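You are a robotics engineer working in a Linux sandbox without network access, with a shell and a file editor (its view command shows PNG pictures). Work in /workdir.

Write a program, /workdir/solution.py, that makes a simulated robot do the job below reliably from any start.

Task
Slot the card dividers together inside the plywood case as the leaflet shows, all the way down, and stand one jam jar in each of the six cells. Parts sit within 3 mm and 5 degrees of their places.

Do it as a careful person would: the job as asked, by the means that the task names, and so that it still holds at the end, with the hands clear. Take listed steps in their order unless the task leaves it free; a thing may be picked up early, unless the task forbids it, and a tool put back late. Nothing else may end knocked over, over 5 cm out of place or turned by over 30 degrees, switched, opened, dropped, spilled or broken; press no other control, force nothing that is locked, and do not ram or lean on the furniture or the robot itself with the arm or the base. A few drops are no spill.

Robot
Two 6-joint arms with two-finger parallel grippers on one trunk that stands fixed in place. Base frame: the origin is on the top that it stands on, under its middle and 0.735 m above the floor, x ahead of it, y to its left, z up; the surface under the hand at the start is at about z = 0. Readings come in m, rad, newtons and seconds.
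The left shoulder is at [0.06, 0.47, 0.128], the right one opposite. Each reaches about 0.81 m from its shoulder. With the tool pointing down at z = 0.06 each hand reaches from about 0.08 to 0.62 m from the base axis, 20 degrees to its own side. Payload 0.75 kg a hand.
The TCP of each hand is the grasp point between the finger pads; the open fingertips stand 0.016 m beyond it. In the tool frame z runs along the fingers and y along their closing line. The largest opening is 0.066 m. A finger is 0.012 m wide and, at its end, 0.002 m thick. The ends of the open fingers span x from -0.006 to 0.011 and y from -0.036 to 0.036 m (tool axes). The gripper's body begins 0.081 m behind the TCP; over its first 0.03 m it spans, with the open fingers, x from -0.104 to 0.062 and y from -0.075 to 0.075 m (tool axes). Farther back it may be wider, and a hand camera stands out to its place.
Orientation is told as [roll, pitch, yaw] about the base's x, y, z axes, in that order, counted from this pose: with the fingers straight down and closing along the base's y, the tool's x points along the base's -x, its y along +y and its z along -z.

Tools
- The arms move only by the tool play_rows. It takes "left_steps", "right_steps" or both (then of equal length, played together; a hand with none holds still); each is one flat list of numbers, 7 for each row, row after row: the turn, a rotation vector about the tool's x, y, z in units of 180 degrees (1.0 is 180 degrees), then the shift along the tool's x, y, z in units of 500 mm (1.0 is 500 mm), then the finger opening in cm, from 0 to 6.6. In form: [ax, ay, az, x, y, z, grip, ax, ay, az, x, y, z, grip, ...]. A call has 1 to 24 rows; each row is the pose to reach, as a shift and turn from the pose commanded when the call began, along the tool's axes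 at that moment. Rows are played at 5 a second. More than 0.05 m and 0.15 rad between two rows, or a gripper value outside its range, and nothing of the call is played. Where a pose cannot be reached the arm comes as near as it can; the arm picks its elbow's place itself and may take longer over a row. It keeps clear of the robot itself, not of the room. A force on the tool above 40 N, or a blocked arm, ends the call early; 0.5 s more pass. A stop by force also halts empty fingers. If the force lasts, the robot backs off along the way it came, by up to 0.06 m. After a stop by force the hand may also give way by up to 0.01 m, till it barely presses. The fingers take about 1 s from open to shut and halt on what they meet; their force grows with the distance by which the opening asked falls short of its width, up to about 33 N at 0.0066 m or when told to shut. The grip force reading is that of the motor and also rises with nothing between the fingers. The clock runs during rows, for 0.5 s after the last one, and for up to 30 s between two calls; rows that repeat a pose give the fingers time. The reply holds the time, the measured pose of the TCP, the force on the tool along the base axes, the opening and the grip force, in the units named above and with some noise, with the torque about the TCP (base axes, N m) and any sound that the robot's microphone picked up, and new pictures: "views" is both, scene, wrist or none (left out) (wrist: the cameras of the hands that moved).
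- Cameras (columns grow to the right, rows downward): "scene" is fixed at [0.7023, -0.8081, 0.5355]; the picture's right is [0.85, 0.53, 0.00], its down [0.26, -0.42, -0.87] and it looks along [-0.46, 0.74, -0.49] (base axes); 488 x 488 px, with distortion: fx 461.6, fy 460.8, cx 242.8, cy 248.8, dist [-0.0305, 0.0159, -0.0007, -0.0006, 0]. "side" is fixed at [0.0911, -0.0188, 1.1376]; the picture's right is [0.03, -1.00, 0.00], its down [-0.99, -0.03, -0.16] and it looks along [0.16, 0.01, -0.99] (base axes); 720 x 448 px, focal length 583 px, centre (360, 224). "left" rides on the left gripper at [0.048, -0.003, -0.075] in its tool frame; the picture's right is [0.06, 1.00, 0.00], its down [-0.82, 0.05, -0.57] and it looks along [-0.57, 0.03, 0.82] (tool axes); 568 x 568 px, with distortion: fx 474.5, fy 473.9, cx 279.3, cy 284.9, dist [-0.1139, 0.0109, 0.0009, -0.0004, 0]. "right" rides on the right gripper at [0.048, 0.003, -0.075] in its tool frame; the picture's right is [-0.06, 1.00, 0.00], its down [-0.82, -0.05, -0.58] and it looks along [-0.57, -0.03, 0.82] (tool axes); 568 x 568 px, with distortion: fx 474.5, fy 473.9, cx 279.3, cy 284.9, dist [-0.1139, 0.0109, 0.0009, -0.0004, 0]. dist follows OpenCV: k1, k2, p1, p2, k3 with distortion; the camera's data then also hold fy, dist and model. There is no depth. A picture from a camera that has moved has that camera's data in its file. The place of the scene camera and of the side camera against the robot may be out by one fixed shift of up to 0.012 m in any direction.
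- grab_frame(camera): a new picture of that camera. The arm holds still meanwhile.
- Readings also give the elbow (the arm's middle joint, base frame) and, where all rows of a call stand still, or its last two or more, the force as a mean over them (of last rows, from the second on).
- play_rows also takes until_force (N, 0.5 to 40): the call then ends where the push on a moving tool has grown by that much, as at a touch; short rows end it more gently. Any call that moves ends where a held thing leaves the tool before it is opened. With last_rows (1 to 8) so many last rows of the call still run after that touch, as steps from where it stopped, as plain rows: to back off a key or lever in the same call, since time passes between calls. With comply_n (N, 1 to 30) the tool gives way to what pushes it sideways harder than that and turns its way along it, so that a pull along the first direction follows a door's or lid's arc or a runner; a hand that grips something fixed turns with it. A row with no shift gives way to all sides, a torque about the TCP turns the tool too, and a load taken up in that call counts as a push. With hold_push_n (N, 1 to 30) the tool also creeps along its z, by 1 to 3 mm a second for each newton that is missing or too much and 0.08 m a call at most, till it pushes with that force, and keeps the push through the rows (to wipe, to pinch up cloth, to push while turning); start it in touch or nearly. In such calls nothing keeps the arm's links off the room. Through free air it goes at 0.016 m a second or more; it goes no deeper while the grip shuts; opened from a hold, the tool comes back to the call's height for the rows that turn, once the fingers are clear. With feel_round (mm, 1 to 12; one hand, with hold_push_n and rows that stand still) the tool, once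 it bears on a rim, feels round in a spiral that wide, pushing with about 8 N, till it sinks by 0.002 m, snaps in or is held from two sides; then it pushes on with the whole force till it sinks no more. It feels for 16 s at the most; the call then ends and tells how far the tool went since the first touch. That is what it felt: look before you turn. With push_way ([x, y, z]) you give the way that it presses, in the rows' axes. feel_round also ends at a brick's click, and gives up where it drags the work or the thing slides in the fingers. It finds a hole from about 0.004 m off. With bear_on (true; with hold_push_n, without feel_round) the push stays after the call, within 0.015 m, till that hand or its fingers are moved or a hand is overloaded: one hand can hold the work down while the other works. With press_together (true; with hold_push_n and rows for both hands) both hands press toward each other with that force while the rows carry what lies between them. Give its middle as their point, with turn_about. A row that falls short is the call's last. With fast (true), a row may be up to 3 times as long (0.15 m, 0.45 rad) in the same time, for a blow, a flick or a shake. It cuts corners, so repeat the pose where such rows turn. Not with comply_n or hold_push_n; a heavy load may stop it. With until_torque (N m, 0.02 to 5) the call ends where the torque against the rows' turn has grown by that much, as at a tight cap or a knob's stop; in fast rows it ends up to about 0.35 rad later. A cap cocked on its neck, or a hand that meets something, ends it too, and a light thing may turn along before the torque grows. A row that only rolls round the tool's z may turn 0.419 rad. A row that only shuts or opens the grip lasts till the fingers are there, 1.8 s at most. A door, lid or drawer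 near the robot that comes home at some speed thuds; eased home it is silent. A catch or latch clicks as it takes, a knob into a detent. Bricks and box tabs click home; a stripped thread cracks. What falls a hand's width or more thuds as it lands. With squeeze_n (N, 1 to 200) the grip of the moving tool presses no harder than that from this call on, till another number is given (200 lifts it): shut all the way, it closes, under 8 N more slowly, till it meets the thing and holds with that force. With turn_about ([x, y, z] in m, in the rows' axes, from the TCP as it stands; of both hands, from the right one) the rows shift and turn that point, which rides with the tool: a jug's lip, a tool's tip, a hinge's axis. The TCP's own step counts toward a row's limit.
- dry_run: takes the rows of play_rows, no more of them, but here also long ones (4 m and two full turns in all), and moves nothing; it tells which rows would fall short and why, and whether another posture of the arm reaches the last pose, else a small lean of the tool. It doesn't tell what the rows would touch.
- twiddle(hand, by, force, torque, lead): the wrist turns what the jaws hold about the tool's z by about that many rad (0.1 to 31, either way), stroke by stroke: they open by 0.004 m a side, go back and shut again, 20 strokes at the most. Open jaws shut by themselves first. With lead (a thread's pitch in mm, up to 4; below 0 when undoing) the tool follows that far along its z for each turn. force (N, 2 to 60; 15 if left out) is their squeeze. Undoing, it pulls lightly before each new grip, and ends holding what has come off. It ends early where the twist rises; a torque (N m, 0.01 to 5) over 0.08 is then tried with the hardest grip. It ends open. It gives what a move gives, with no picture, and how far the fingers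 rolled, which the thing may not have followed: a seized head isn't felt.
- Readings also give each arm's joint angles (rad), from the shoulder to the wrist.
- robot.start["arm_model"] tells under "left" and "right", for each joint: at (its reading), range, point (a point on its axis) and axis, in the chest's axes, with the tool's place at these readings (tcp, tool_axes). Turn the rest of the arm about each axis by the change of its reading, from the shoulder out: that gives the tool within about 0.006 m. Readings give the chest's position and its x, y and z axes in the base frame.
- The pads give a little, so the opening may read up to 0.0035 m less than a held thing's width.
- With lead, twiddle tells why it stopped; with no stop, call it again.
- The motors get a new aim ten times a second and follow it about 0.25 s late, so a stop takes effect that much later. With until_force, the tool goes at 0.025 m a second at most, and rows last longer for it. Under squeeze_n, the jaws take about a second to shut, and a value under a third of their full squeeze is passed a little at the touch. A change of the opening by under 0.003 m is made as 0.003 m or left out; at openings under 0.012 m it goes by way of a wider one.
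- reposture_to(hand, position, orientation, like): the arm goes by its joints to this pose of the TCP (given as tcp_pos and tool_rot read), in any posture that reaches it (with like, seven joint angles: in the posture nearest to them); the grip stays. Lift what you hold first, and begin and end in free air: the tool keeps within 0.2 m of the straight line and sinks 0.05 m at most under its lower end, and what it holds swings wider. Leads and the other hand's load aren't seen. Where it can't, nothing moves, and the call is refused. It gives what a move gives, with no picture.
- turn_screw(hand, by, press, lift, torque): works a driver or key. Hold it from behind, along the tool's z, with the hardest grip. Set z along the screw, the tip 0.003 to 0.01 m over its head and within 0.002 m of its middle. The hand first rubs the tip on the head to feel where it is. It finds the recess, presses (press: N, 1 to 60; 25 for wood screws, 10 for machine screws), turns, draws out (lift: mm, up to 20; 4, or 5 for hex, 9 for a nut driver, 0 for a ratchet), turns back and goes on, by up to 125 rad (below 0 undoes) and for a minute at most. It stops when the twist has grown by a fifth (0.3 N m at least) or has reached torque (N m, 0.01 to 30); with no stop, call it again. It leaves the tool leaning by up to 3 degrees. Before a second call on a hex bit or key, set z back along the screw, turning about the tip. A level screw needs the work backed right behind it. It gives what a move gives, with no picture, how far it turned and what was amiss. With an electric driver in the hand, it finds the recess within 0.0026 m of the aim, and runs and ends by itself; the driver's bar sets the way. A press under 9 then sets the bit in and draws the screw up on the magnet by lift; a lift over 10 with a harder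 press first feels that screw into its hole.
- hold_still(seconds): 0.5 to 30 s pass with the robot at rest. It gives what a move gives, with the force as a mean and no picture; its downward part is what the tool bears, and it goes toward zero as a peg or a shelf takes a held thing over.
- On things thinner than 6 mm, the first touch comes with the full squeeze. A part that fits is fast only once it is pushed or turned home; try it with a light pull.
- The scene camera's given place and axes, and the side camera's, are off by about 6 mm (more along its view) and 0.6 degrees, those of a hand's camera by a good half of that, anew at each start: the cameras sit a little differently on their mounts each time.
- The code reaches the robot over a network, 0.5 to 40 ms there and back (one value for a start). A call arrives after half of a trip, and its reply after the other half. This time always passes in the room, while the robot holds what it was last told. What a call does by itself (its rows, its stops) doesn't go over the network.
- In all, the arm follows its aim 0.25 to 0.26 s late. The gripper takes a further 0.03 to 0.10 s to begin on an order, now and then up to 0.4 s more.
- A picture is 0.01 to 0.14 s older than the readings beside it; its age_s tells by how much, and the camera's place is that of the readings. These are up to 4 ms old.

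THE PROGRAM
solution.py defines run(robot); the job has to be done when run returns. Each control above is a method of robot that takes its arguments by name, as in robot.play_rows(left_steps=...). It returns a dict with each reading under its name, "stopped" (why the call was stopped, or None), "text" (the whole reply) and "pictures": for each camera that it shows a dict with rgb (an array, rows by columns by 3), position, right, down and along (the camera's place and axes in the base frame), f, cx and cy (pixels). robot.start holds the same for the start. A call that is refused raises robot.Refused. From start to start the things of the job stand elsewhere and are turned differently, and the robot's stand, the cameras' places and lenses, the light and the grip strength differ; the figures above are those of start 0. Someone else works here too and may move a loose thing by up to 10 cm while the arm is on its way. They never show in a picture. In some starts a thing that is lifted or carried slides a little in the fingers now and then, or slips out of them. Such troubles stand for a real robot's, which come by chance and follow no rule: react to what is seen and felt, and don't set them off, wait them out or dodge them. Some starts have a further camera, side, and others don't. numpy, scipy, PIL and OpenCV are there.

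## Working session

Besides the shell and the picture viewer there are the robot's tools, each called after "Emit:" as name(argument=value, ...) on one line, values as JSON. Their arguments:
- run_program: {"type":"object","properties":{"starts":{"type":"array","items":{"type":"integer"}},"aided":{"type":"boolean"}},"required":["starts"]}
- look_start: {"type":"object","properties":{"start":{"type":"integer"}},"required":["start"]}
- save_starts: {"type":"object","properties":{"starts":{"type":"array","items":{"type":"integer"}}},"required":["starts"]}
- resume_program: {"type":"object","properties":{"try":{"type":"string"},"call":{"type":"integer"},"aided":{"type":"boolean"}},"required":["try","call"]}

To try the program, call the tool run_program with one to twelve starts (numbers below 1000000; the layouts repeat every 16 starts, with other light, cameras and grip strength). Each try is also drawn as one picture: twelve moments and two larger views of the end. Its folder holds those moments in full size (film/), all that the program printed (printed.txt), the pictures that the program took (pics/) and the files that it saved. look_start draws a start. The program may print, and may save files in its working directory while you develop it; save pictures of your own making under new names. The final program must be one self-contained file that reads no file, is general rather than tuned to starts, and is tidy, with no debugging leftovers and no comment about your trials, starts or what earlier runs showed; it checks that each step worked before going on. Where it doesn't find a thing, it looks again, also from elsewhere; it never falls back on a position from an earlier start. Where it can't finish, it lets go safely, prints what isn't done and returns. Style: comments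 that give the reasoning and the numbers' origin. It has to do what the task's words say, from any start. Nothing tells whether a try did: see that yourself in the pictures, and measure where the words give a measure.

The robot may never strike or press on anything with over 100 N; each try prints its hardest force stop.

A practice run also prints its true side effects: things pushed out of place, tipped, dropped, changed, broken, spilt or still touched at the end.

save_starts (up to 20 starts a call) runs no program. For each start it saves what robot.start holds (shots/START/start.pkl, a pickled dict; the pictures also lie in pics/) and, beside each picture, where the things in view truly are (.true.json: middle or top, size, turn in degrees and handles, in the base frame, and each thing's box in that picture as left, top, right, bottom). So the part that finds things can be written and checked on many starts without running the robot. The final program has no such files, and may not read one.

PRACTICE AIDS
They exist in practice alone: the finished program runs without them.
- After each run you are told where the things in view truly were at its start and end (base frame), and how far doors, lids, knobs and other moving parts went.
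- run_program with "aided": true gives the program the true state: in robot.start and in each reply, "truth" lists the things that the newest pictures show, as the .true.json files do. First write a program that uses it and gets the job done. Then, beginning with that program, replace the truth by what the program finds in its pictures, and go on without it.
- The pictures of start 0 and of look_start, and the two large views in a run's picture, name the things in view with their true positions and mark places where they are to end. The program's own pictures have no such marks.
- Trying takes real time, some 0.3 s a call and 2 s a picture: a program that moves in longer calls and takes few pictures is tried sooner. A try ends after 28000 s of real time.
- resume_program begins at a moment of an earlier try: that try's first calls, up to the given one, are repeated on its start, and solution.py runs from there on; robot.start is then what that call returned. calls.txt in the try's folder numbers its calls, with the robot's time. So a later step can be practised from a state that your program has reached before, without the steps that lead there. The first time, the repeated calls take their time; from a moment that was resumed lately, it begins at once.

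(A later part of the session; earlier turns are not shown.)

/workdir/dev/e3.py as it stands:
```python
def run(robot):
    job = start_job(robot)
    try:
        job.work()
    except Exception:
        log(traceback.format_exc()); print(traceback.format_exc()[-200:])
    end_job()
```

```bash
cd /workdir; wc -l src/*.py dev/dbg.py dev/e3.py; cat src/p0_head.py src/p1_shapes.py
```

```text
   85 src/p0_head.py
  204 src/p1_shapes.py
  241 src/p2_vision.py
  109 src/p3_world.py
  221 src/p4_arm.py
   98 src/p5_room.py
  147 src/p6_eyes.py
  181 src/p7_plan.py
  407 src/p8_job.py
  105 dev/dbg.py
    7 dev/e3.py
 1805 total
"""Slot the card dividers together in the plywood case and stand a jam jar in each cell.

The leaflet's order: three long dividers, slots up, into the guides on the case's end walls;
four cross dividers, slots down, across them; then the six jars.

The lead-ins leave about 4 mm for error, while the arms' readings are off by degrees. So the
program fits edge models of the things to the hand cameras' pictures, and one Kalman filter
estimates the things' places together with each arm's joint offsets and camera seat.
Lengths are in m and angles in rad throughout.
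"""
import copy
import itertools

import cv2
import numpy as np
from numpy.linalg import norm
from scipy.linalg import block_diag
from scipy.spatial import ConvexHull
from scipy.spatial.transform import Rotation


class Trouble(Exception):
    """A step did not work out."""


# ---------------------------------------------------------------- poses (4 x 4 matrices)

X, Y, Z = np.eye(3)
FINGERS_DOWN = np.diag([-1.0, 1.0, -1.0])    # the tool's axes at roll = pitch = yaw = 0


def pose(R=np.eye(3), p=(0, 0, 0)):
    T = np.eye(4)
    T[:3, :3], T[:3, 3] = R, p
    return T


def inv(T):
    return pose(T[:3, :3].T, -T[:3, :3].T @ T[:3, 3])


def turn(vector):
    return cv2.Rodrigues(np.asarray(vector, float))[0]


def carry(T, points):
    return points @ T[:3, :3].T + T[:3, 3]


def upright(x, y, yaw=0.0, z=0.0):
    return pose(turn(yaw * Z), (x, y, z))


def raised(T, dz):
    return pose(p=dz * Z) @ T


def heading(T):
    return np.arctan2(T[1, 0], T[0, 0])


def wrap(angle):
    return (angle + np.pi) % (2 * np.pi) - np.pi


def step(v):
    """The pose for a six-vector of shift and turn."""
    return pose(turn(v[3:]), v[:3])


def unstep(T):
    return np.r_[T[:3, 3], Rotation.from_matrix(T[:3, :3]).as_rotvec()]


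def adjoint(T):
    """Takes a small shift and turn from the axes of T to those that T is given in."""
    R = T[:3, :3]
    return np.block([[R, np.cross(T[:3, 3], R.T).T], [np.zeros((3, 3)), R]])


def tool_axes(yaw, lean=0.0, roll=0.0):
    """The robot's roll, pitch, yaw. A positive lean points the fingers away from the camera."""
    return turn(yaw * Z) @ turn(-lean * Y) @ turn(roll * X) @ FINGERS_DOWN


# ---------------------------------------------------------------- what the things look like

# Sizes as measured in close-up pictures. Each thing's origin is the middle of its underside.
CASE_X, CASE_Y, RIM = 0.124, 0.093, 0.099    # half length, half width, height
PLY = 0.009                                  # walls and floor
PITCH = 0.062                                # of guides, slots and cells
GUIDE_TOP = 0.086
CARD_H, CARD_T = 0.066, 0.003
RACK_PITCH, RACK_FLOOR, RACK_TOP = 0.036, 0.008, 0.024
JAR_R, LID_R, JAR_H, LID_H = 0.027, 0.0251, 0.088, 0.014
TIP, OPEN = 0.016, 0.066                     # fingertips beyond the TCP; the widest opening

# Colours of lit top faces. Only their ratios count, so a camera's colour cast drops out.
TABLE, WOOD, GUIDE, RACK = (90, 105, 128), (215, 168, 112), (125, 80, 48), (90, 58, 42)
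BROWN, WHITE, GOLD, JAM = (170, 122, 80), (210, 200, 185), (190, 145, 40), (70, 30, 50)
BLACK = (45, 45, 45)


def oblong(xs, ys, z):
    return [(xs[0], ys[0], z), (xs[1], ys[0], z), (xs[1], ys[1], z), (xs[0], ys[1], z)]


class Shape:
    """A rigid thing made of convex pieces and upright drums, each of one colour."""

    def __init__(self):
        self.pieces, self.drums, self.edges, self.skin = [], [], [], []

    def hull(self, points, colour=BLACK, spacing=0.01):
        """Also keeps points along its edges and across its faces, to check clearances with."""
        hull = ConvexHull(points)
        planes = hull.equations[np.unique(hull.equations.round(6) + 0.0, axis=0, return_index=True)[1]]
        self.pieces.append((planes, colour))
        self.skin.append(np.mean(points, 0))
        for i, j in {pair for face in hull.simplices for pair in itertools.combinations(sorted(face), 2)}:
            self.skin += list(np.linspace(points[i], points[j], int(norm(points[i] - points[j]) / spacing) + 2))
        return self

    def loft(self, sections, colour, edged=True):
        """A convex piece through some outlines with the same number of corners."""
        sections = np.array(sections, float)
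        self.hull(sections.reshape(-1, 3), colour, 0.02)
        if edged:
            for ends in (sections, np.roll(sections, 1, 1)), (sections[:-1], sections[1:]):
                self.edges += list(np.stack(ends, 2).reshape(-1, 2, 3))

    def box(self, xs, ys, zs, colour, edged=True):
        self.loft([oblong(xs, ys, z) for z in zs], colour, edged)

    def drum(self, radius, low, high, colour=BLACK, edged=False):
        self.drums.append((radius, low, high, colour, edged))
        self.skin.append((low + high) / 2 * Z)
        for angle in np.arange(32) * np.pi / 16:
            out, along = turn(angle * Z).T[:2] * radius
            for rim in (out + low * Z, out + high * Z):
                self.skin.append(rim)
                self.edges += [(rim - 0.098 * along, rim + 0.098 * along)] * edged
        return self

    def finish(self):
        self.skin = np.unique(np.round(self.skin, 5), axis=0)
        self.low, self.high = self.skin.min(0) - 1e-5, self.skin.max(0) + 1e-5
        self.edges = np.reshape(self.edges, (-1, 2, 3))
        if self.pieces:
            most = max(len(p) for p, _ in self.pieces)
            self.planes = np.array([np.resize(p, (most, 4)) for p, _ in self.pieces])
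            self.colours = np.array([c for _, c in self.pieces], float)
        return self

    def gap(self, points, most):
        """How near the points come, if nearer than most. Off a corner it tells somewhat less."""
        points = points[((points > self.low - most) & (points < self.high + most)).all(1)]
        if self.pieces and len(points):
            most = min(most, (self.planes[..., :3] @ points.T + self.planes[..., 3:]).max(1).min())
        for radius, low, high, _, _ in self.drums:
            x, y, z = points.T
            most = np.max([np.hypot(x, y) - radius, z - high, low - z], 0).min(initial=most)
        return most

    def outline(self, eye):
        """Its edges, with the drums' flanks as they are seen from the eye."""
        flanks = []
        for radius, low, high, _, edged in self.drums:
            if edged and np.hypot(*eye[:2]) > 1.2 * radius:
                for sign in (-1, 1):
                    a = np.arctan2(eye[1], eye[0]) + sign * np.arccos(radius / np.hypot(*eye[:2]))
                    flanks.append([(radius * np.cos(a), radius * np.sin(a), z) for z in (low, high)])
        return np.concatenate([self.edges, np.reshape(flanks, (-1, 2, 3))])

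    def hit(self, eye, rays):
        """For each ray: where it meets the thing (inf if not), and the normal and colour there."""
        reach, normal, colour = np.full(len(rays), np.inf), np.zeros(rays.shape), np.zeros(rays.shape)
        rays = np.where(np.abs(rays) < 1e-12, 1e-12, rays)
        a, b = (self.low - eye) / rays, (self.high - eye) / rays
        near = np.flatnonzero(np.maximum(np.minimum(a, b).max(1), 0) < np.maximum(a, b).min(1))
        rays, every = rays[near], np.arange(len(near))

        def keep(t, n, c):
            first = t < reach[near]
            reach[near[first]], normal[near[first]] = t[first], n[first]
            colour[near[first]] = np.broadcast_to(c, n.shape)[first]

        if self.pieces and len(near):
            normals = self.planes[..., :3]
            slope = (rays @ normals.reshape(-1, 3).T).reshape(len(rays), *normals.shape[:2])
            t = -(self.planes[..., 3] + normals @ eye + 1e-5) / np.where(slope == 0, 1e-12, slope)
            entries = np.where(slope < 0, t, -np.inf)
            entry = entries.max(2)
            entry[(entry > np.where(slope >= 0, t, np.inf).min(2)) | (entry < 0)] = np.inf
            piece = entry.argmin(1)
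            keep(entry[every, piece], normals[piece, entries[every, piece].argmax(1)], self.colours[piece])
        for radius, low, high, paint, _ in self.drums:
            square, mid = (rays[:, :2] ** 2).sum(1), -rays[:, :2] @ eye[:2]
            root = mid ** 2 - square * (eye[:2] @ eye[:2] - (radius - 5e-5) ** 2)
            half = np.sqrt(np.maximum(root, 0))
            ends = np.sort((np.array([low, high]) - eye[2]) / rays[:, 2:], axis=1)
            t = np.maximum((mid - half) / square, ends[:, 0])
            keep(np.where((root > 0) & (t > 0) & (t < np.minimum((mid + half) / square, ends[:, 1])), t, np.inf),
                 np.broadcast_to(Z, rays.shape), paint)    # glass and metal mirror the room: no side is in shade
        return reach, normal, colour


def case_shape():
    shape, x, y = Shape(), CASE_X - PLY, CASE_Y - PLY
    shape.box((-x, x), (-y, y), (0, PLY), WOOD)
    rib = (0.008, 0.0019, PLY), (0.008, 0.0019, 0.079), (0.003, 0.007, GUIDE_TOP)    # depth, half the gap, height
    for s in (-1, 1):
        shape.box((-CASE_X, CASE_X), (s * y, s * CASE_Y), (0, RIM), WOOD)
        shape.box((s * x, s * CASE_X), (-y, y), (0, RIM), WOOD)
        for at in (-PITCH, 0, PITCH):    # a guide: two ribs that taper at the top, and the wall in their shade
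            for side in (-1, 1):
                shape.loft([oblong((s * x, s * (x - deep)), (at + side * half, at + side * 0.008), z)
                            for deep, half, z in rib], GUIDE)
            shape.box((s * (x - 1e-4), s * x), (at - 0.002, at + 0.002), (PLY, 0.079), RACK, False)
    return shape.finish()


def card_shape(half, slots, colour, slots_up):
    """Slots are 4 mm wide and go half way; each tooth's corners are cut by 3 x 6 mm."""
    shape, top, root = Shape(), CARD_H, 0.0325
    lefts = [-half] + list((np.arange(slots) - (slots - 1) / 2) * PITCH + 0.002)
    teeth = [[(a, root), (a, top - 0.006), (a + 0.003, top), (-b - 0.003, top), (-b, top - 0.006), (-b, root)]
             for a, b in zip(lefts, lefts[::-1])]
    spine = [(0.003 - half, 0), (half - 0.003, 0), (half, 0.003), (half, root), (-half, root), (-half, 0.003)]
    for outline in teeth + [spine]:
        shape.loft([[(x, y, z if slots_up else top - z) for x, z in outline] for y in (-CARD_T / 2, CARD_T / 2)], colour)
    return shape.finish()


def rack_shape(half, cards):
    """A plate with ribs, which leave a 4 mm groove for each divider."""
    shape, ys = Shape(), (np.arange(cards) - (cards - 1) / 2) * RACK_PITCH
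    end = ys[-1] + 0.022
    shape.box((-half, half), (-end, end), (0, RACK_FLOOR), RACK)
    for a, b in zip([-end, *(ys + 0.002)], [*(ys - 0.002), end]):
        shape.box((-half, half), (a, b), (RACK_FLOOR, RACK_TOP), RACK)
    return shape.finish()


def jar_shape():
    """The glass takes on the colours round it, so only the lid's outline is trusted."""
    shape, neck = Shape(), JAR_H - LID_H
    shape.drum(JAR_R, 0, 0.066, JAM).drum(LID_R - 0.002, 0.066, neck, JAM)
    return shape.drum(LID_R, neck, JAR_H, GOLD, True).finish()


def block(xs, ys, zs):
    return np.array(list(itertools.product(xs, ys, zs)), float)


def finger_shape(side):
    """In the tool's axes, when shut: a wedge that is 2 mm thick at its tip."""
    shape = Shape()
    sections = [block((-0.006, 0.009), (0, 0.002), (TIP,)), block((-0.01, 0.012), (0, 0.007), (0,)),
                block((-0.023, 0.02), (0, 0.025), (-0.034,)),
                np.r_[block((-0.029, 0.029), (0.003, 0.027), (-0.047,)), block((-0.022, 0.022), (0.006, 0.027), (-0.075,))]]
    for pair in zip(sections, sections[1:]):
        shape.hull(np.concatenate(pair) * (1, side, 1), spacing=0.006)
    return shape.finish()


def solid(*blocks):
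    shape = Shape()
    for spans in blocks:
        shape.hull(block(*spans), spacing=0.025)
    return shape.finish()


FINGERS = finger_shape(-1), finger_shape(1)
PALM = solid(((-0.038, 0.028), (-0.075, 0.075), (-0.073, -0.11)),     # the fingers' rail
             ((-0.112, -0.038), (-0.025, 0.025), (-0.085, -0.14)),    # the housing in front
             ((0.028, 0.062), (-0.016, 0.016), (-0.07, -0.11)),       # the camera
             ((-0.04, 0.04), (-0.04, 0.04), (-0.11, -0.23)))          # the wrist
UPPER_ARM = solid(((-0.03, 0.09), (-0.055, 0.055), (0, 0.33)))
FOREARM = solid(((-0.035, 0.035), (-0.05, 0.05), (0, 0.32)))
TOP = Shape().drum(2.0, -0.1, 0).finish()
MAST = Shape().drum(0.055, 0, 0.06).drum(0.045, 0.06, 0.13).drum(0.03, 0.13, 1.0).finish()
PEDESTAL = Shape().drum(0.11, 0, 0.025).drum(0.07, 0.025, 0.16).finish()


def hand(tool, opening):
    return [(finger, tool @ pose(p=side * opening / 2 * Y)) for finger, side in zip(FINGERS, (-1, 1))] + [(PALM, tool)]
```

```bash
cd /workdir; cat src/p2_vision.py src/p3_world.py
```

```text
# ---------------------------------------------------------------- matching shapes to pictures

class View:
    """One picture of a hand camera. Points are in the camera's axes (right, down, along)."""

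    def __init__(self, picture, arm):
        self.arm, self.rgb = arm, picture["rgb"]
        self.f = np.array([picture["f"], picture.get("fy", picture["f"])])
        self.centre = np.array([picture["cx"], picture["cy"]])
        self.dist = np.array(picture.get("dist", np.zeros(5)), float)
        self.image = cv2.GaussianBlur(self.rgb.astype(np.float32), (0, 0), 0.8)    # evens the grain
        self.size = np.array(self.rgb.shape[1::-1])
        self.free = np.ones(self.rgb.shape[:2], bool)

    def pixels(self, points):
        depth = np.maximum(points[..., 2], 1e-3)
        x, y = points[..., 0] / depth, points[..., 1] / depth
        k1, k2, p1, p2 = self.dist[:4]
        rr = np.minimum(x * x + y * y, 2.0)    # the polynomial holds no farther out
        g = 1 + rr * (k1 + rr * k2)
        return self.centre + self.f * np.stack([x * g + 2 * p1 * x * y + p2 * (rr + 2 * x * x),
                                                y * g + p1 * (rr + 2 * y * y) + 2 * p2 * x * y], -1)

    def rays(self, pixels):
        rays = np.ones(pixels.shape[:-1] + (3,))
        rays[..., :2] = (pixels - self.centre) / self.f
        for _ in range(5):
            rays[..., :2] += (pixels - self.pixels(rays)) / self.f
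        return rays

    def colours(self, pixels, image=None):
        grid = pixels.astype(np.float32)
        return cv2.remap(self.image if image is None else image, grid[..., 0], grid[..., 1],
                         cv2.INTER_LINEAR, borderMode=cv2.BORDER_REPLICATE)

    def shows(self, pixels):
        inside = ((pixels > 4) & (pixels < self.size - 5)).all(-1)
        u, v = np.moveaxis((pixels * inside[..., None]).astype(int), -1, 0)
        return inside & self.free[v, u]

    def blank_out(self, hands, margin):
        """Marks what the hands hide; hands are (shape, pose in the camera's axes)."""
        grid = np.stack(np.meshgrid(*[np.arange(3.5, n, 8) for n in self.size]), -1)
        rays = self.rays(grid).reshape(-1, 3)
        hidden = np.any([np.isfinite(shape.hit(inv(T)[:3, 3], rays @ T[:3, :3])[0]) for shape, T in hands], 0)
        hidden = cv2.resize(hidden.reshape(grid.shape[:2]).astype(np.uint8), None, fx=8, fy=8,
                            interpolation=cv2.INTER_NEAREST)
        hidden = cv2.resize(hidden, tuple(map(int, self.size)), interpolation=cv2.INTER_NEAREST)
        self.free = self.free & (cv2.distanceTransform(1 - hidden, cv2.DIST_L2, 3) > margin)

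    def slopes(self, points, normals):
        """Pixels moved along the normals for a small shift and turn of the points."""
        shift = np.stack([((self.pixels(points + 1e-6 * e) - self.pixels(points)) * normals).sum(1)
                          for e in (X, Y, Z)], 1) * 1e6
        return np.c_[shift, np.cross(points, shift)]


def cast(scene, camera, rays):
    """Depth, colour and share of light along a camera's rays. The light comes mainly from above:
    upright faces show a little over half as bright as level ones."""
    eye, rays = camera[:3, 3], rays @ camera[:3, :3].T
    depth = eye[2] / np.maximum(-rays[:, 2], 1e-3)
    colour, light = np.tile(np.array(TABLE, float), (len(rays), 1)), np.ones(len(rays))
    for shape, T in scene:
        R = T[:3, :3]
        reach, normal, paint = shape.hit((eye - T[:3, 3]) @ R, rays @ R)
        first = reach < depth
        depth[first], colour[first] = reach[first], paint[first]
        light[first] = 0.58 + 0.42 * np.maximum(normal[first] @ R[2], 0)
    return depth, colour, light


class Marks:
    """Points on the edges that some shapes should show in a picture, 7 pixels apart.

    parts: (shape, pose) in the axes of what is tracked; seen: these axes in the camera's;
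    camera and scene, in the base frame, tell what hides an edge and what lies behind it.
    """

    def __init__(self, view, parts, seen, camera, scene):
        self.view, self.round = view, bool(parts[0][0].drums)
        edges = np.concatenate([carry(seen @ T, shape.outline(inv(seen @ T)[:3, 3])) for shape, T in parts])
        start, along = edges[:, 0], edges[:, 1] - edges[:, 0]
        middle = start + along / 2
        length = norm(np.cross(along, middle), axis=1) / np.maximum((middle ** 2).sum(1), 0.005)
        count = np.clip(np.rint(length * view.f[0] / 7).astype(int), 1, 90) * (length * view.f[0] > 4)
        edge = np.repeat(np.arange(len(edges)), count)
        part = (np.arange(len(edge)) - (np.cumsum(count) - count)[edge] + 0.5) / count[edge]
        points = start[edge] + along[edge] * part[:, None]
        keep = np.flatnonzero((points[:, 2] > 0.03) & view.shows(view.pixels(points)))
        keep = keep[(1 - cast(scene, camera, points[keep])[0]) * points[keep, 2] < 0.0004]
        at = view.pixels(points[keep])
        tangent = view.pixels(points[keep] + 1e-3 * along[edge[keep]]) - at
        normal = tangent[:, ::-1] * (-1, 1) / (norm(tangent, axis=1, keepdims=True) + 1e-12)
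        ahead, behind = (cast(scene, camera, view.rays(at + s * 1.5 * normal)) for s in (1, -1))
        lighter = np.log(ahead[2] / behind[2])
        contrast = np.log(ahead[1] / behind[1]) + lighter[:, None]
        # Shade can turn a step in brightness round, unless it is large or that from a top to its side.
        # Then the hue has to tell, or else a step of either sign counts, where one face hides another.
        bright, apart = contrast.mean(1), np.abs(ahead[0] - behind[0]) > 0.008
        sure = ((np.abs(bright) > 0.48) | (bright * lighter > 0.1) & ~apart) & (not self.round)
        contrast -= (bright * ~sure)[:, None]
        either = norm(contrast, axis=1) < 0.2
        contrast[either] = 1
        clear = ~either | apart
        self.points, self.normals, self.either = carry(inv(seen), points[keep[clear]]), normal[clear], either[clear]
        self.contrast = (contrast / norm(contrast, axis=1, keepdims=True))[clear]

    def __len__(self):
        return len(self.points)

    def profiles(self, seen, reach):
        """How much the colour changes the expected way, at half-pixel steps across each edge."""
        offsets = np.arange(-2 * int(reach) - 3, 2 * int(reach) + 4) / 2
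        at = self.view.pixels(carry(seen, self.points))
        line = at[:, None] + offsets[:, None] * self.normals[:, None]
        tangent = (self.normals[:, ::-1] * (1, -1))[:, None]
        colour = sum(self.view.colours(line + k * tangent) for k in (-1.5, 0, 1.5)) / 3
        change, level = colour[:, 4:] - colour[:, :-4], cv2.blur(colour, (9, 1))[:, 2:-2] + 12
        # The edge lies where the plain change peaks; its strength is the change over the brightness.
        plain = (change / level.mean(1, keepdims=True) * self.contrast[:, None]).sum(2)
        strength = (change / level * self.contrast[:, None]).sum(2) * self.view.shows(line[:, 2:-2])
        plain[self.either], strength[self.either] = np.abs(plain[self.either]), np.abs(strength[self.either])
        return at, offsets[2:-2], plain, strength

    def match(self, seen, reach):
        """Pairs each point with the likeliest edge within reach pixels."""
        at, offsets, plain, strength = self.profiles(seen, reach)
        before, here, after = plain[:, :-2], plain[:, 1:-1], plain[:, 2:]
        peak = (here >= before) & (here > after) & (strength[:, 1:-1] > 0.07)    # above the wood's grain
        merit = peak * np.sqrt(np.abs(strength[:, 1:-1])) * np.exp(-0.7 * (offsets[1:-1] / reach) ** 2)
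        best = np.arange(len(at)), merit.argmax(1)
        fine = 0.25 * (before - after)[best] / np.minimum((before - 2 * here + after)[best], -1e-9)
        self.found = merit[best] > 0
        self.targets = at + (self.found * (offsets[1:-1][best[1]] + fine))[:, None] * self.normals

    def misses(self, seen):
        return ((self.targets - self.view.pixels(carry(seen, self.points))) * self.normals).sum(1)

    def noise(self, seen):
        """Half a pixel, twice that for a lid's hue, and a quarter of a millimetre for rounded edges."""
        return np.hypot(1.0 if self.round else 0.5, 0.00025 * self.view.f[0] / carry(seen, self.points)[:, 2])

    def weigh(self, seen, slack=1.5):
        # Neighbours on an edge share their error, so ten of them count as one measurement.
        noise = self.noise(seen)
        self.weights = self.found / noise ** 2 / 10 / (1 + (self.misses(seen) / noise / slack) ** 2)

    def normal_equations(self, seen):
        slopes = self.view.slopes(carry(seen, self.points), self.normals)
        return slopes.T @ (slopes * self.weights[:, None]), slopes.T @ (self.weights * self.misses(seen))

    def agreeing(self, seen):
        return self.found & (np.abs(self.misses(seen)) < 2 * self.noise(seen))


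class Fit:
    """A thing's pose in a camera's axes, as one picture shows it."""

    def __init__(self, seen, marks):
        self.seen, self.marks = seen, marks
        self.quality = marks.agreeing(seen).sum() / (len(marks) + 3)


def align(marks_at, seen, guess, spread, rng):
    """Moves a thing's pose in the camera's axes till its edges lie on the picture's.

    spread is the covariance of the guess. Random trials within it, drawn ever closer round
    the best ones, keep the fit from settling on a neighbouring, parallel edge.
    Returns None if too little of the thing is in view.
    """
    marks = marks_at(seen)
    if len(marks) < 12:
        return None
    stiffness = np.linalg.inv(spread)
    slopes = marks.view.slopes(carry(seen, marks.points), marks.normals)
    searched = np.linalg.inv(stiffness + slopes.T @ slopes / len(marks) / 6.0 ** 2)    # 6 pixels at most
    blur = np.sqrt(np.mean((slopes @ searched * slopes).sum(1)))
    if blur > 1:
        _, offsets, _, strength = marks.profiles(seen, min(4 * blur + 3, 36))
        strength, mean = np.clip(strength, -0.1, 0.25).astype(np.float32), np.zeros(6)
        away = unstep(seen @ inv(guess))
        for shrink in (1.3, 0.7, 0.4, 0.2, 0.1):
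            trials = mean + shrink * rng.standard_normal((600, 6)) @ np.linalg.cholesky(searched).T
            trials[0] = mean
            soft = cv2.GaussianBlur(strength, (0, 1), max(0.6 * shrink * blur, 1))
            column = np.clip(np.rint(2 * (trials @ slopes.T - offsets[0])).astype(int), 0, len(offsets) - 1)
            strain = ((trials + away) @ stiffness * (trials + away)).sum(1)
            mean = trials[(soft[np.arange(len(marks)), column].sum(1) - 0.1 * strain).argmax()]
        seen = step(mean) @ seen
    for reach in ((6, 4, 3) if blur > 3 else (4, 3)):
        if blur > 1 or reach == 3:
            marks = marks_at(seen)
            if len(marks) < 12:
                return None
        marks.match(seen, reach)
        for _ in range(3):
            marks.weigh(seen, reach / 2)
            information, pull = marks.normal_equations(seen)
            away = unstep(seen @ inv(guess))
            seen = step(np.linalg.solve(information + stiffness, pull - stiffness @ away)) @ seen
    return Fit(seen, marks)


def candidates(view, camera, parts, middle, radius, yaws):
    """Likely (x, y, yaw) of an upright thing within radius of middle, the best first.

    The picture is laid flat at the height of the thing's top, where its top faces show in their
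    true size, and brighter in red than the blue table and the shaded faces round them.
    """
    cell = 0.002
    top = max(carry(T, shape.high)[2] for shape, T in parts)
    half = int(max(np.hypot(*carry(T, np.array([s.low, s.high]))[:, :2].T).max() for s, T in parts) / cell) + 8
    ticks = np.arange(-half - int(radius / cell), half + int(radius / cell) + 1) * cell
    xs, ys = np.meshgrid(middle[0] + ticks, middle[1] + ticks)
    points = carry(inv(camera), np.stack([xs, ys, np.full(xs.shape, top)], -1))
    at = view.pixels(points)
    shown = cv2.erode((view.shows(at) & (points[..., 2] > 0.03)).astype(np.uint8), np.ones((3, 3), np.uint8))

    def gradient(image):
        image = cv2.GaussianBlur(image, (0, 0), 0.7)
        return np.stack([cv2.Sobel(image, cv2.CV_32F, 1, 0), cv2.Sobel(image, cv2.CV_32F, 0, 1)], -1) / 8

    red = gradient(view.colours(at, np.log(cv2.GaussianBlur(view.image[..., 0], (0, 0), 1.0) + 12)))
    red *= (shown / np.hypot(norm(red, axis=2), 0.08))[..., None]    # strong edges count alike
    red = cv2.GaussianBlur(red, (0, 0), 0.004 / cell)
    grid = np.stack(np.meshgrid(*[np.arange(-half, half + 1) * cell] * 2), -1).reshape(-1, 2)
    rays, eye = np.c_[grid, np.full(len(grid), -10.0)], np.array([0, 0, top + 10.0])
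    face = np.any([shape.hit(carry(inv(T), eye), rays @ T[:3, :3])[0] < 1.0001 for shape, T in parts], 0)
    face = face.reshape(2 * half + 1, -1).astype(np.float32)
    best = which = None
    for yaw in yaws:
        turned = cv2.warpAffine(face, cv2.getRotationMatrix2D((half, half), -np.degrees(yaw), 1), face.shape)
        score = cv2.matchTemplate(red, gradient(turned), cv2.TM_CCORR)
        which = np.full(score.shape, yaw) if best is None else np.where(score > best, yaw, which)
        best = score if best is None else np.maximum(score, best)
    rows, columns = np.nonzero((best == cv2.dilate(best, np.ones((9, 9), np.uint8))) & (best > 0.25 * best.max()))
    order = np.argsort(-best[rows, columns])[:10]
    return [(xs[0, c + half], ys[r + half, 0], which[r, c]) for r, c in zip(rows[order], columns[order])]


# ---------------------------------------------------------------- the estimate of where all is

def doubt(shift, turns, pivot=np.eye(4)):
    """The root of a pose's covariance, from standard deviations along and about a pivot's axes."""
    return adjoint(pivot) * np.r_[np.broadcast_to(shift, 3), np.broadcast_to(turns, 3)]


def on_table(shift, yaw):
    return doubt((shift, shift, 0.0002), (0.0005, 0.0005, yaw))


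class Belief:
    """Kalman filter over the errors of all poses and calibrations. Each owner has a block of it,
    tells by effects() what that does to its pose, and takes up corrections by nudge()."""

    def __init__(self):
        self.covariance, self.blocks = np.zeros((0, 0)), {}

    def reset(self, owner, root):
        if owner not in self.blocks:
            self.blocks[owner] = slice(len(self.covariance), len(self.covariance) + len(root))
            self.covariance = np.pad(self.covariance, (0, len(root)))
        self.fade(self.blocks[owner], 0, root)

    def fade(self, block, kept, root):
        self.covariance[block] *= kept
        self.covariance[:, block] *= kept
        self.covariance[block, block] += root @ root.T

    def loosen(self, owner, root):
        self.fade(self.blocks[owner], 1, root)

    def effects(self, owner, columns):
        """6 x n matrix: how the state's errors shift and turn something, in the base frame."""
        matrix = np.zeros((6, len(self.covariance)))
        matrix[:, self.blocks[owner]] = columns
        return matrix

    def relative(self, arm, thing, q=None):
        """The thing's pose in the axes of the arm's camera, and how the state's errors move it there."""
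        back = inv(arm.camera(q))
        return back @ thing.pose(), adjoint(back) @ (thing.effects() - arm.effects(q, camera=True))

    def spread(self, effects):
        return effects @ self.covariance @ effects.T + 1e-12 * np.eye(len(effects))

    def gain(self, effects, information):
        shared = self.covariance @ effects.T
        return shared @ np.linalg.inv(np.eye(len(effects)) + information @ effects @ shared)

    def surprise(self, arm, thing, fit):
        """Squared Mahalanobis distance of a fitted pose from the expected one."""
        seen, effects = self.relative(arm, thing)
        away, information = unstep(fit.seen @ inv(seen)), fit.marks.normal_equations(fit.seen)[0]
        return away @ information @ np.linalg.solve(np.eye(6) + self.spread(effects) @ information, away)

    def fuse(self, arm, thing, marks):
        total = np.zeros(len(self.covariance))
        for _ in range(3):    # iterated, since the first corrections are far from linear
            seen, effects = self.relative(arm, thing)
            information, pull = marks.normal_equations(seen)
            gain = self.gain(effects, information)
            change = gain @ (pull + information @ effects @ total) - total
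            for owner, block in self.blocks.items():
                owner.nudge(change[block])
            total += change
        self.covariance -= gain @ information @ effects @ self.covariance
        self.covariance = (self.covariance + self.covariance.T) / 2


class Thing:
    """A thing of the job. It rides on its holder: the table (None), another thing, or an arm."""

    def __init__(self, belief, name, shape, marks_needed):
        self.belief, self.name, self.shape, self.marks_needed = belief, name, shape, marks_needed
        self.round = bool(shape.drums)
        self.ends = np.array([0 * Z, JAR_H * Z] if self.round else [shape.low[0] * X, shape.high[0] * X])
        self.put(None, None, np.zeros((6, 6)))

    def put(self, holder, local, root):
        self.holder, self.local = holder, local
        self.landmark = False    # whether its edges help to tell where its holder is
        self.belief.reset(self, root)

    def known(self):
        return self.local is not None and (not isinstance(self.holder, Thing) or self.holder.known())

    def pose(self):
        return self.local if self.holder is None else self.holder.pose() @ self.local

    def effects(self):
        own = self.belief.effects(self, adjoint(self.pose()))
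        return own if self.holder is None else own + self.holder.effects()

    def nudge(self, change):
        if self.local is not None:
            self.local = self.local @ step(change)

    def offsets(self, spot):
        """How far its ends lie from where they would at a spot, in the spot's axes, either way round."""
        local = inv(spot) @ self.pose()
        return carry(local, self.ends * (np.sign(local[0, 0]), 1, 1)) - self.ends

    def sway(self, base):
        """6 x n matrix: how the state's errors shift its two ends against another thing."""
        effects = adjoint(inv(self.pose())) @ (self.effects() - base.effects())
        return np.concatenate([(adjoint(pose(p=-end)) @ effects)[:3] for end in self.ends])
```

```bash
cd /workdir; cat src/p4_arm.py src/p5_room.py
```

```text
# ---------------------------------------------------------------- the arms

# From robot.start["arm_model"]. The joints here: waist, shoulder, elbow, forearm roll, wrist, roll.
ELBOW, ULNA, HAND = np.array([0.06, 0.0, 0.3]), 0.3, 0.1997
JOINT_LOW = np.array([-2.4, -1.81, 0.2, -1.6, 0.3, -3.05])    # elbow and wrist stay on one branch
JOINT_HIGH = np.array([2.4, 1.22, 3.1, 1.6, 2.199, 3.05])
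STRETCH = 0.598    # of the 0.606 from shoulder to wrist; nearer to straight, the elbow races

# Friction holds a joint short of its command. LAG is command minus reading at rest, the mean
# of both ways of moving (the shoulder sags); BAND is half the difference between these.
LAG = np.array([0.0, -0.007, -0.002, 0.0, -0.001, 0.0])
BAND = np.array([0.0032, 0.012, 0.0055, 0.0035, 0.0035, 0.003])
DRIFT = np.array([0.005, 0.04, 0.025, 0.006, 0.011, 0.006])    # how far posture and load change LAG
NEAR = np.array([0.0011, 0.0025, 0.0018, 0.0025, 0.0025, 0.003])    # each about 0.5 mm at the fingers
BORNE = 6.0    # N upward; friction alone shows as up to 4, and each mm behind the command adds about 2


def eased(count):
    """Fractions of a way, with a soft start and end so that the arm doesn't ring."""
    steps = np.r_[0.3, 0.7, np.ones(count - 1), 0.6, 0.25] if count > 1 else np.ones(1)
    return np.cumsum(steps) / steps.sum()


class Arm:
    """One arm. Poses are true ones: the readings with the estimated joint offsets added."""

    # State: six joint offsets (the fingers lie 2 to 6 degrees off), the camera's seat (a few mm,
    # more along its view, and 0.3 degrees), and a rest that changes with posture and load.
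    DOUBT = np.r_[0.025, 0.012, 0.012, 0.05, 0.04, 0.04, 0.003, 0.003, 0.007, 0.005, 0.005, 0.005]
    REST = doubt(0.0007, 0.003)

    def __init__(self, robot, belief, side):
        self.robot, self.belief, self.side = robot, belief, side
        start = robot.start
        self.shoulder = np.array(start["arm_model"][side]["point"][1]) + start["chest position"]
        self.state, self.other, self.read, self.load = np.zeros(18), None, None, None
        self.forget()
        self.take(start)
        picture = start["pictures"][side]
        axes = Rotation.from_matrix(np.c_[picture["right"], picture["down"], picture["along"]]).as_matrix()
        self.seat = inv(self.read) @ pose(axes, picture["position"])
        self.grip = min(self.width, OPEN)
        self.lose_track()

    # -- kinematics

    def frames(self, q):
        """The frames after each joint, and the tool's."""
        T, frames = pose(p=self.shoulder), []
        for axis, angle, link in zip((Z, Y, Y, Z, Y, Z), q, (0 * Z, 0 * Z, ELBOW, 0 * Z, ULNA * Z, 0 * Z)):
            T = T @ pose(turn(angle * axis), link)
            frames.append(T)
        return frames + [T @ pose(p=HAND * Z)]

    def solve(self, T):
        """Joints for a pose of the tool, and by how much the wrist is out of reach (if above 0)."""
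        wrist = T[:3, 3] - HAND * T[:3, 2] - self.shoulder
        out, waist = np.hypot(*wrist[:2]), np.arctan2(wrist[1], wrist[0])
        excess = norm(wrist) - STRETCH
        if excess > 0:
            out = np.sqrt(max(STRETCH ** 2 - wrist[2] ** 2, 0))
        a, b, d = norm(ELBOW), ULNA, np.clip(np.hypot(out, wrist[2]), 0.1, STRETCH)
        upper = np.arctan2(out, wrist[2]) - np.arccos((a * a + d * d - b * b) / (2 * a * d))
        fore = upper + np.pi - np.arccos((a * a + b * b - d * d) / (2 * a * b))
        shoulder = upper - np.arctan2(ELBOW[0], ELBOW[2])
        M = turn(-fore * Y) @ turn(-waist * Z) @ T[:3, :3]
        return np.array([waist, shoulder, fore - shoulder, np.arctan2(M[1, 2], M[0, 2]),
                         np.arccos(np.clip(M[2, 2], -1, 1)), np.arctan2(M[2, 1], -M[2, 0])]), excess

    def joints_for(self, T):
        """The readings at which the tool is truly at T, or as near to it as they get."""
        q = self.solve(T @ inv(step(self.state[12:])))[0] - self.state[:6]
        return np.clip(q, JOINT_LOW + 0.03, JOINT_HIGH - 0.03)

    def spare(self, T):
        """How far inside the reach a pose lies; below 0 it is out, or a joint is at its end."""
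        q, excess = self.solve(T)
        q = q - self.state[:6]
        ends = min((q - JOINT_LOW).min(), (JOINT_HIGH - q).min()) - 0.04
        axis = np.hypot(*(T[:3, 3] - HAND * T[:3, 2] - self.shoulder)[:2]) - 0.1    # the waist's axis
        return min(-excess, 0.2 * ends, axis)

    def parts(self, q=None, opening=None):
        """Its shapes with their poses, from the fingers to the shoulder."""
        frames = self.frames((self.joints if q is None else q) + self.state[:6])
        return hand(frames[-1], self.width if opening is None else opening) + [(FOREARM, frames[3]),
                                                                               (UPPER_ARM, frames[1])]

    # -- its part in the belief

    def pose(self, q=None):
        return self.frames((self.joints if q is None else q) + self.state[:6])[-1] @ step(self.state[12:])

    def camera(self, q=None):
        return self.pose(q) @ self.seat @ step(self.state[6:12])

    def effects(self, q=None, camera=False):
        frames = self.frames((self.joints if q is None else q) + self.state[:6])
        axes = [T[:3, k] for T, k in zip(frames, (2, 1, 1, 2, 1, 2))]
        joints = np.array([np.r_[np.cross(T[:3, 3], axis), axis] for T, axis in zip(frames, axes)]).T
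        return self.belief.effects(self, np.c_[joints, camera * adjoint(self.camera(q)), adjoint(frames[-1])])

    def nudge(self, change):
        self.state += change

    def forget(self):
        """Keeps the calibration as no more than a first guess."""
        self.belief.reset(self, block_diag(np.diag(self.DOUBT), self.REST))

    def take(self, reply):
        """Takes in a reply's readings."""
        R = Rotation.from_euler("xyz", reply[self.side + "_tool_rot"]).as_matrix() @ FINGERS_DOWN
        read = pose(R, reply[self.side + "_tcp_pos"])
        if self.read is not None:    # the rest is forgotten over 0.15 m or 0.7 rad
            moved = unstep(inv(self.read) @ read)
            kept = np.exp(-norm(moved[:3]) / 0.15 - norm(moved[3:]) / 0.7)
            block = self.belief.blocks[self]
            self.belief.fade(slice(block.stop - 6, block.stop), kept, self.REST * np.sqrt(1 - kept ** 2))
            self.state[12:] *= kept
        # The pose is told more finely than the joints, so they are refined to fit it.
        q = np.array(reply[self.side + "_joint angles"])[[0, 1, 3, 4, 5, 6]]
        q = q * ((-1, 1, 1, -1, 1, -1) if self.side == "left" else 1)
        fine, excess = self.solve(read)
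        self.joints = fine if excess < 0 and np.abs(fine - q).max() < 0.02 else q
        self.read, self.width = read, reply[self.side + "_grip_width"]
        self.borne = reply[self.side + "_force"][2] > BORNE

    # -- moving

    def order(self, control, **arguments):
        try:
            reply = getattr(self.robot, control)(**arguments)
        except self.robot.Refused as refusal:
            raise Trouble(f"the {self.side} arm refused: {refusal}") from None
        self.take(reply)
        self.other.take(reply)
        return reply

    def lose_track(self):
        """Rows count from the commanded pose, which no reading tells: guess it for now."""
        self.command, self.lag, self.adrift = self.joints + LAG, LAG.copy(), True

    def regain_track(self):
        """In free air, reposture_to sets the commanded pose outright."""
        self.command = np.clip(self.joints + LAG, JOINT_LOW + 0.03, JOINT_HIGH - 0.03)
        T = self.frames(self.command)[-1]
        angles = Rotation.from_matrix(T[:3, :3] @ FINGERS_DOWN).as_euler("xyz")
        self.order("reposture_to", hand=self.side, position=T[:3, 3].tolist(), orientation=angles.tolist())
        self.lag, self.adrift = LAG.copy(), False

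    def play(self, commands):
        """Plays joint commands as rows."""
        rows, last = [], self.command
        for q in commands:    # a row may be 0.05 m and 0.15 rad long
            gap = unstep(inv(self.frames(last)[-1]) @ self.frames(q)[-1])
            rows += list(np.linspace(last, q, int(max(norm(gap[:3]) / 0.044, norm(gap[3:]) / 0.135)) + 2)[1:])
            last = q
        while rows:
            back = inv(self.frames(self.command)[-1])
            # A rotation vector is ambiguous at half a turn, so a call turns by less.
            batch = list(itertools.takewhile(lambda q: np.abs(q - self.command).sum() < 3, rows[:24]))
            rows, flat = rows[len(batch):], []
            for q in batch:
                move = unstep(back @ self.frames(q)[-1])
                flat += [*(move[3:] / np.pi), *(move[:3] / 0.5), min(100 * self.grip, 6.6)]
            reply = self.order("play_rows", **{self.side + "_steps": [float(v) for v in flat]})
            self.command = batch[-1]
            if reply["stopped"] or norm(self.frames(self.command)[-1][:3, 3] - self.read[:3, 3]) > 0.05:
                self.lose_track()
                raise Trouble(f"the {self.side} arm stopped: {reply['stopped'] or 'short of its aim'}")

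    def follow(self, path, free=True):
        """Follows a list of readings. Each joint is led by its friction's band in the way that it moves.
        In free air the lag is learnt as it goes. Where something guides the tool, that would only wind
        the joints up against it, so there just the shoulder's is, which sets the height."""
        before, commands = self.joints.copy(), []
        lead, way = before.copy(), np.zeros(6)
        for q in path:
            moves = np.abs(q - lead) > NEAR
            way, lead = np.where(moves, np.sign(q - lead), way), np.where(moves, q, lead)
            commands.append(np.clip(np.where(way == 0, before, q) + self.lag + way * BAND,
                                    JOINT_LOW + 0.01, JOINT_HIGH - 0.01))
        self.play(commands + commands[-1:])
        # A joint that moved rests at its band's edge; one that stuck lies somewhere inside.
        lag = self.command - self.joints
        moved = (way != 0) & (np.abs(self.joints - before) > 0.001)
        inside = np.clip(self.lag, lag - BAND, lag + BAND) + 0.0015 * way
        learnt = np.where(moved, self.lag + 0.6 * (lag - way * BAND - self.lag), inside)
        if not self.borne:
            self.lag = np.where(free | (np.arange(6) == 1), np.clip(learnt, LAG - DRIFT, LAG + DRIFT), self.lag)

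    def line(self, goal, stride=0.01, free=True):
        """Straight to a pose near by."""
        start = self.pose()
        shift, angle = goal[:3, 3] - start[:3, 3], unstep(inv(start) @ goal)[3:]
        count = int(max(norm(shift) / stride, norm(angle) / 0.06)) + 1
        self.follow([self.joints_for(pose(start[:3, :3] @ turn(s * angle), start[:3, 3] + s * shift))
                     for s in eased(count)], free)

    def height(self, at):
        return (self.pose() - at(0))[2, 3]

    def sink(self, at, bottom, stride, free=True):
        """Goes down to the tool's pose at(bottom) stride by stride, so that the friction never turns
        round, and stops where something bears the tool. Returns the height that it got to."""
        top = self.height(at)
        for height in np.linspace(top, bottom, max(int(np.ceil((top - bottom) / stride)), 1) + 1)[1:]:
            self.line(at(height), 0.005, free)
            if self.height(at) - height > (0.003 if self.borne else 0.01):
                break
        return self.height(at)

    def holds(self, part):
        """The pads give, so the opening reads up to 3.5 mm less than the part's width."""
        return 0.045 < self.width < 0.056 if part.round else 0.0005 < self.width < 0.005

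    def set_grip(self, width):
        self.grip = width
        self.play([self.command] * 3)


# ---------------------------------------------------------------- keeping clear

SAFE = 0.03    # clearance in free moves: the arm trails its rows and cuts their corners


def gap(moving, fixed, most=SAFE):
    """The least distance between two lists of (shape, pose), if less than most."""
    points = np.concatenate([carry(T, shape.skin) for shape, T in moving])
    low, high = points.min(0), points.max(0)
    for shape, T in fixed:
        middle = carry(T, (shape.low + shape.high) / 2)
        if norm(middle - np.clip(middle, low, high)) < norm(shape.high - shape.low) / 2 + max(most, 0):
            most = min(most, shape.gap(carry(inv(T), points), max(most, 0)))
    return most


class Room:
    """The arms and the things, and the ways between them."""

    def __init__(self, robot):
        self.robot, self.belief, self.things = robot, Belief(), []
        self.left, self.right = self.arms = [Arm(robot, self.belief, side) for side in ("left", "right")]
        self.left.other, self.right.other = self.right, self.left
        self.fixtures = [(MAST, np.eye(4))] + [(PEDESTAL, upright(*arm.shoulder[:2])) for arm in self.arms]
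        # Free moves stay above the jars' height everywhere, for a thing may have been moved unseen.
        self.keep_out = [(TOP, pose(p=JAR_H * Z))]
        self.rng = np.random.default_rng(0)

    def standing(self, but=None):
        """Shapes and poses of all that is in no hand, but for one thing and what rides on it."""
        return self.fixtures + [(t.shape, t.pose()) for t in self.things if t.known() and t.holder not in self.arms
                                and (but is None or but not in (t, t.holder))]

    def body(self, arm, q=None, opening=None):
        """The arm with what it holds."""
        held = [(arm.load.shape, arm.pose(q) @ arm.load.local)] if arm.load else []
        return held + arm.parts(q, opening)

    def obstacles(self, arm):
        return self.standing() + self.keep_out + self.body(arm.other)

    def clearance(self, arm, q, obstacles):
        return gap(self.body(arm, q)[:-1], obstacles)    # the upper arm stays over its pedestal

    def route(self, arm, goal):
        """Readings on a clear way to a pose: straight in the joints, else higher up or roundabout."""
        obstacles, ends = self.obstacles(arm), (arm.joints, arm.joints_for(goal))
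        tips = [arm.pose(q)[:3, 3] for q in ends]
        gaps = [self.clearance(arm, q, obstacles) for q in ends]

        def clear(q):    # the ends may be tight, but the way has to open out from them
            tip = arm.pose(q)[:3, 3]
            need = min([SAFE] + [g + 0.25 * norm(tip - t) for g, t in zip(gaps, tips)])
            return self.clearance(arm, q, obstacles) > need - 0.004

        for attempt in range(40):
            lift = (0, 0.03, 0.07, 0.13)[attempt % 4]
            vias = [arm.joints_for(raised(arm.pose(q), lift)) for q in ends] if lift else list(ends)
            if attempt > 3:    # drawn in toward the shoulder on the way
                inward = self.rng.uniform(0, 1) * np.array([0, -0.8, 0.6, 0, 0, 0]) + self.rng.normal(0, 0.15, 6)
                vias.insert(1, np.clip((vias[0] + vias[1]) / 2 + inward, JOINT_LOW + 0.05, JOINT_HIGH - 0.05))
            knots = np.array([ends[0], *vias, ends[1]])
            # A row turns the waist, shoulder and elbow by 0.07 at most, and the wrist by 0.12.
            marks = np.r_[0, np.cumsum(np.abs(np.diff(knots, axis=0) / np.repeat((0.07, 0.12), 3)).max(1) + 1e-6)]
            at = eased(int(marks[-1]) + 2) * marks[-1]
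            path = np.array([np.interp(at, marks, column) for column in knots.T]).T
            if all(clear(path[i]) for i in self.rng.permutation(len(path))):
                return path
        return None

    def can_go(self, arm, goal):
        """Whether a pose is in free air, were the other arm to make way as far as it may."""
        others = self.obstacles(arm) if arm.other.load else self.standing() + self.keep_out
        return self.clearance(arm, arm.joints_for(goal), others) >= SAFE

    def go(self, arm, goal):
        """Moves through free air. The other arm makes way if it has to and holds nothing."""
        if arm.adrift:
            arm.regain_track()
        crowded = gap(self.body(arm, arm.joints_for(goal)), self.body(arm.other)) < 0.02
        path = None if crowded and not arm.other.load else self.route(arm, goal)
        if path is None and not arm.other.load:
            self.park(arm.other)
            path = self.route(arm, goal)
        if path is None:
            raise Trouble(f"the {arm.side} arm finds no clear way")
        arm.follow(path)

    def park(self, arm):
        """High up in front of its own shoulder, out of the other arm's way."""
        if arm.adrift:
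            arm.regain_track()
        path = self.route(arm, pose(tool_axes(0, 0.1), arm.shoulder + (0.27, 0, 0.15)))
        if path is None:
            raise Trouble(f"the {arm.side} arm finds no way to stand aside")
        arm.follow(path)
```

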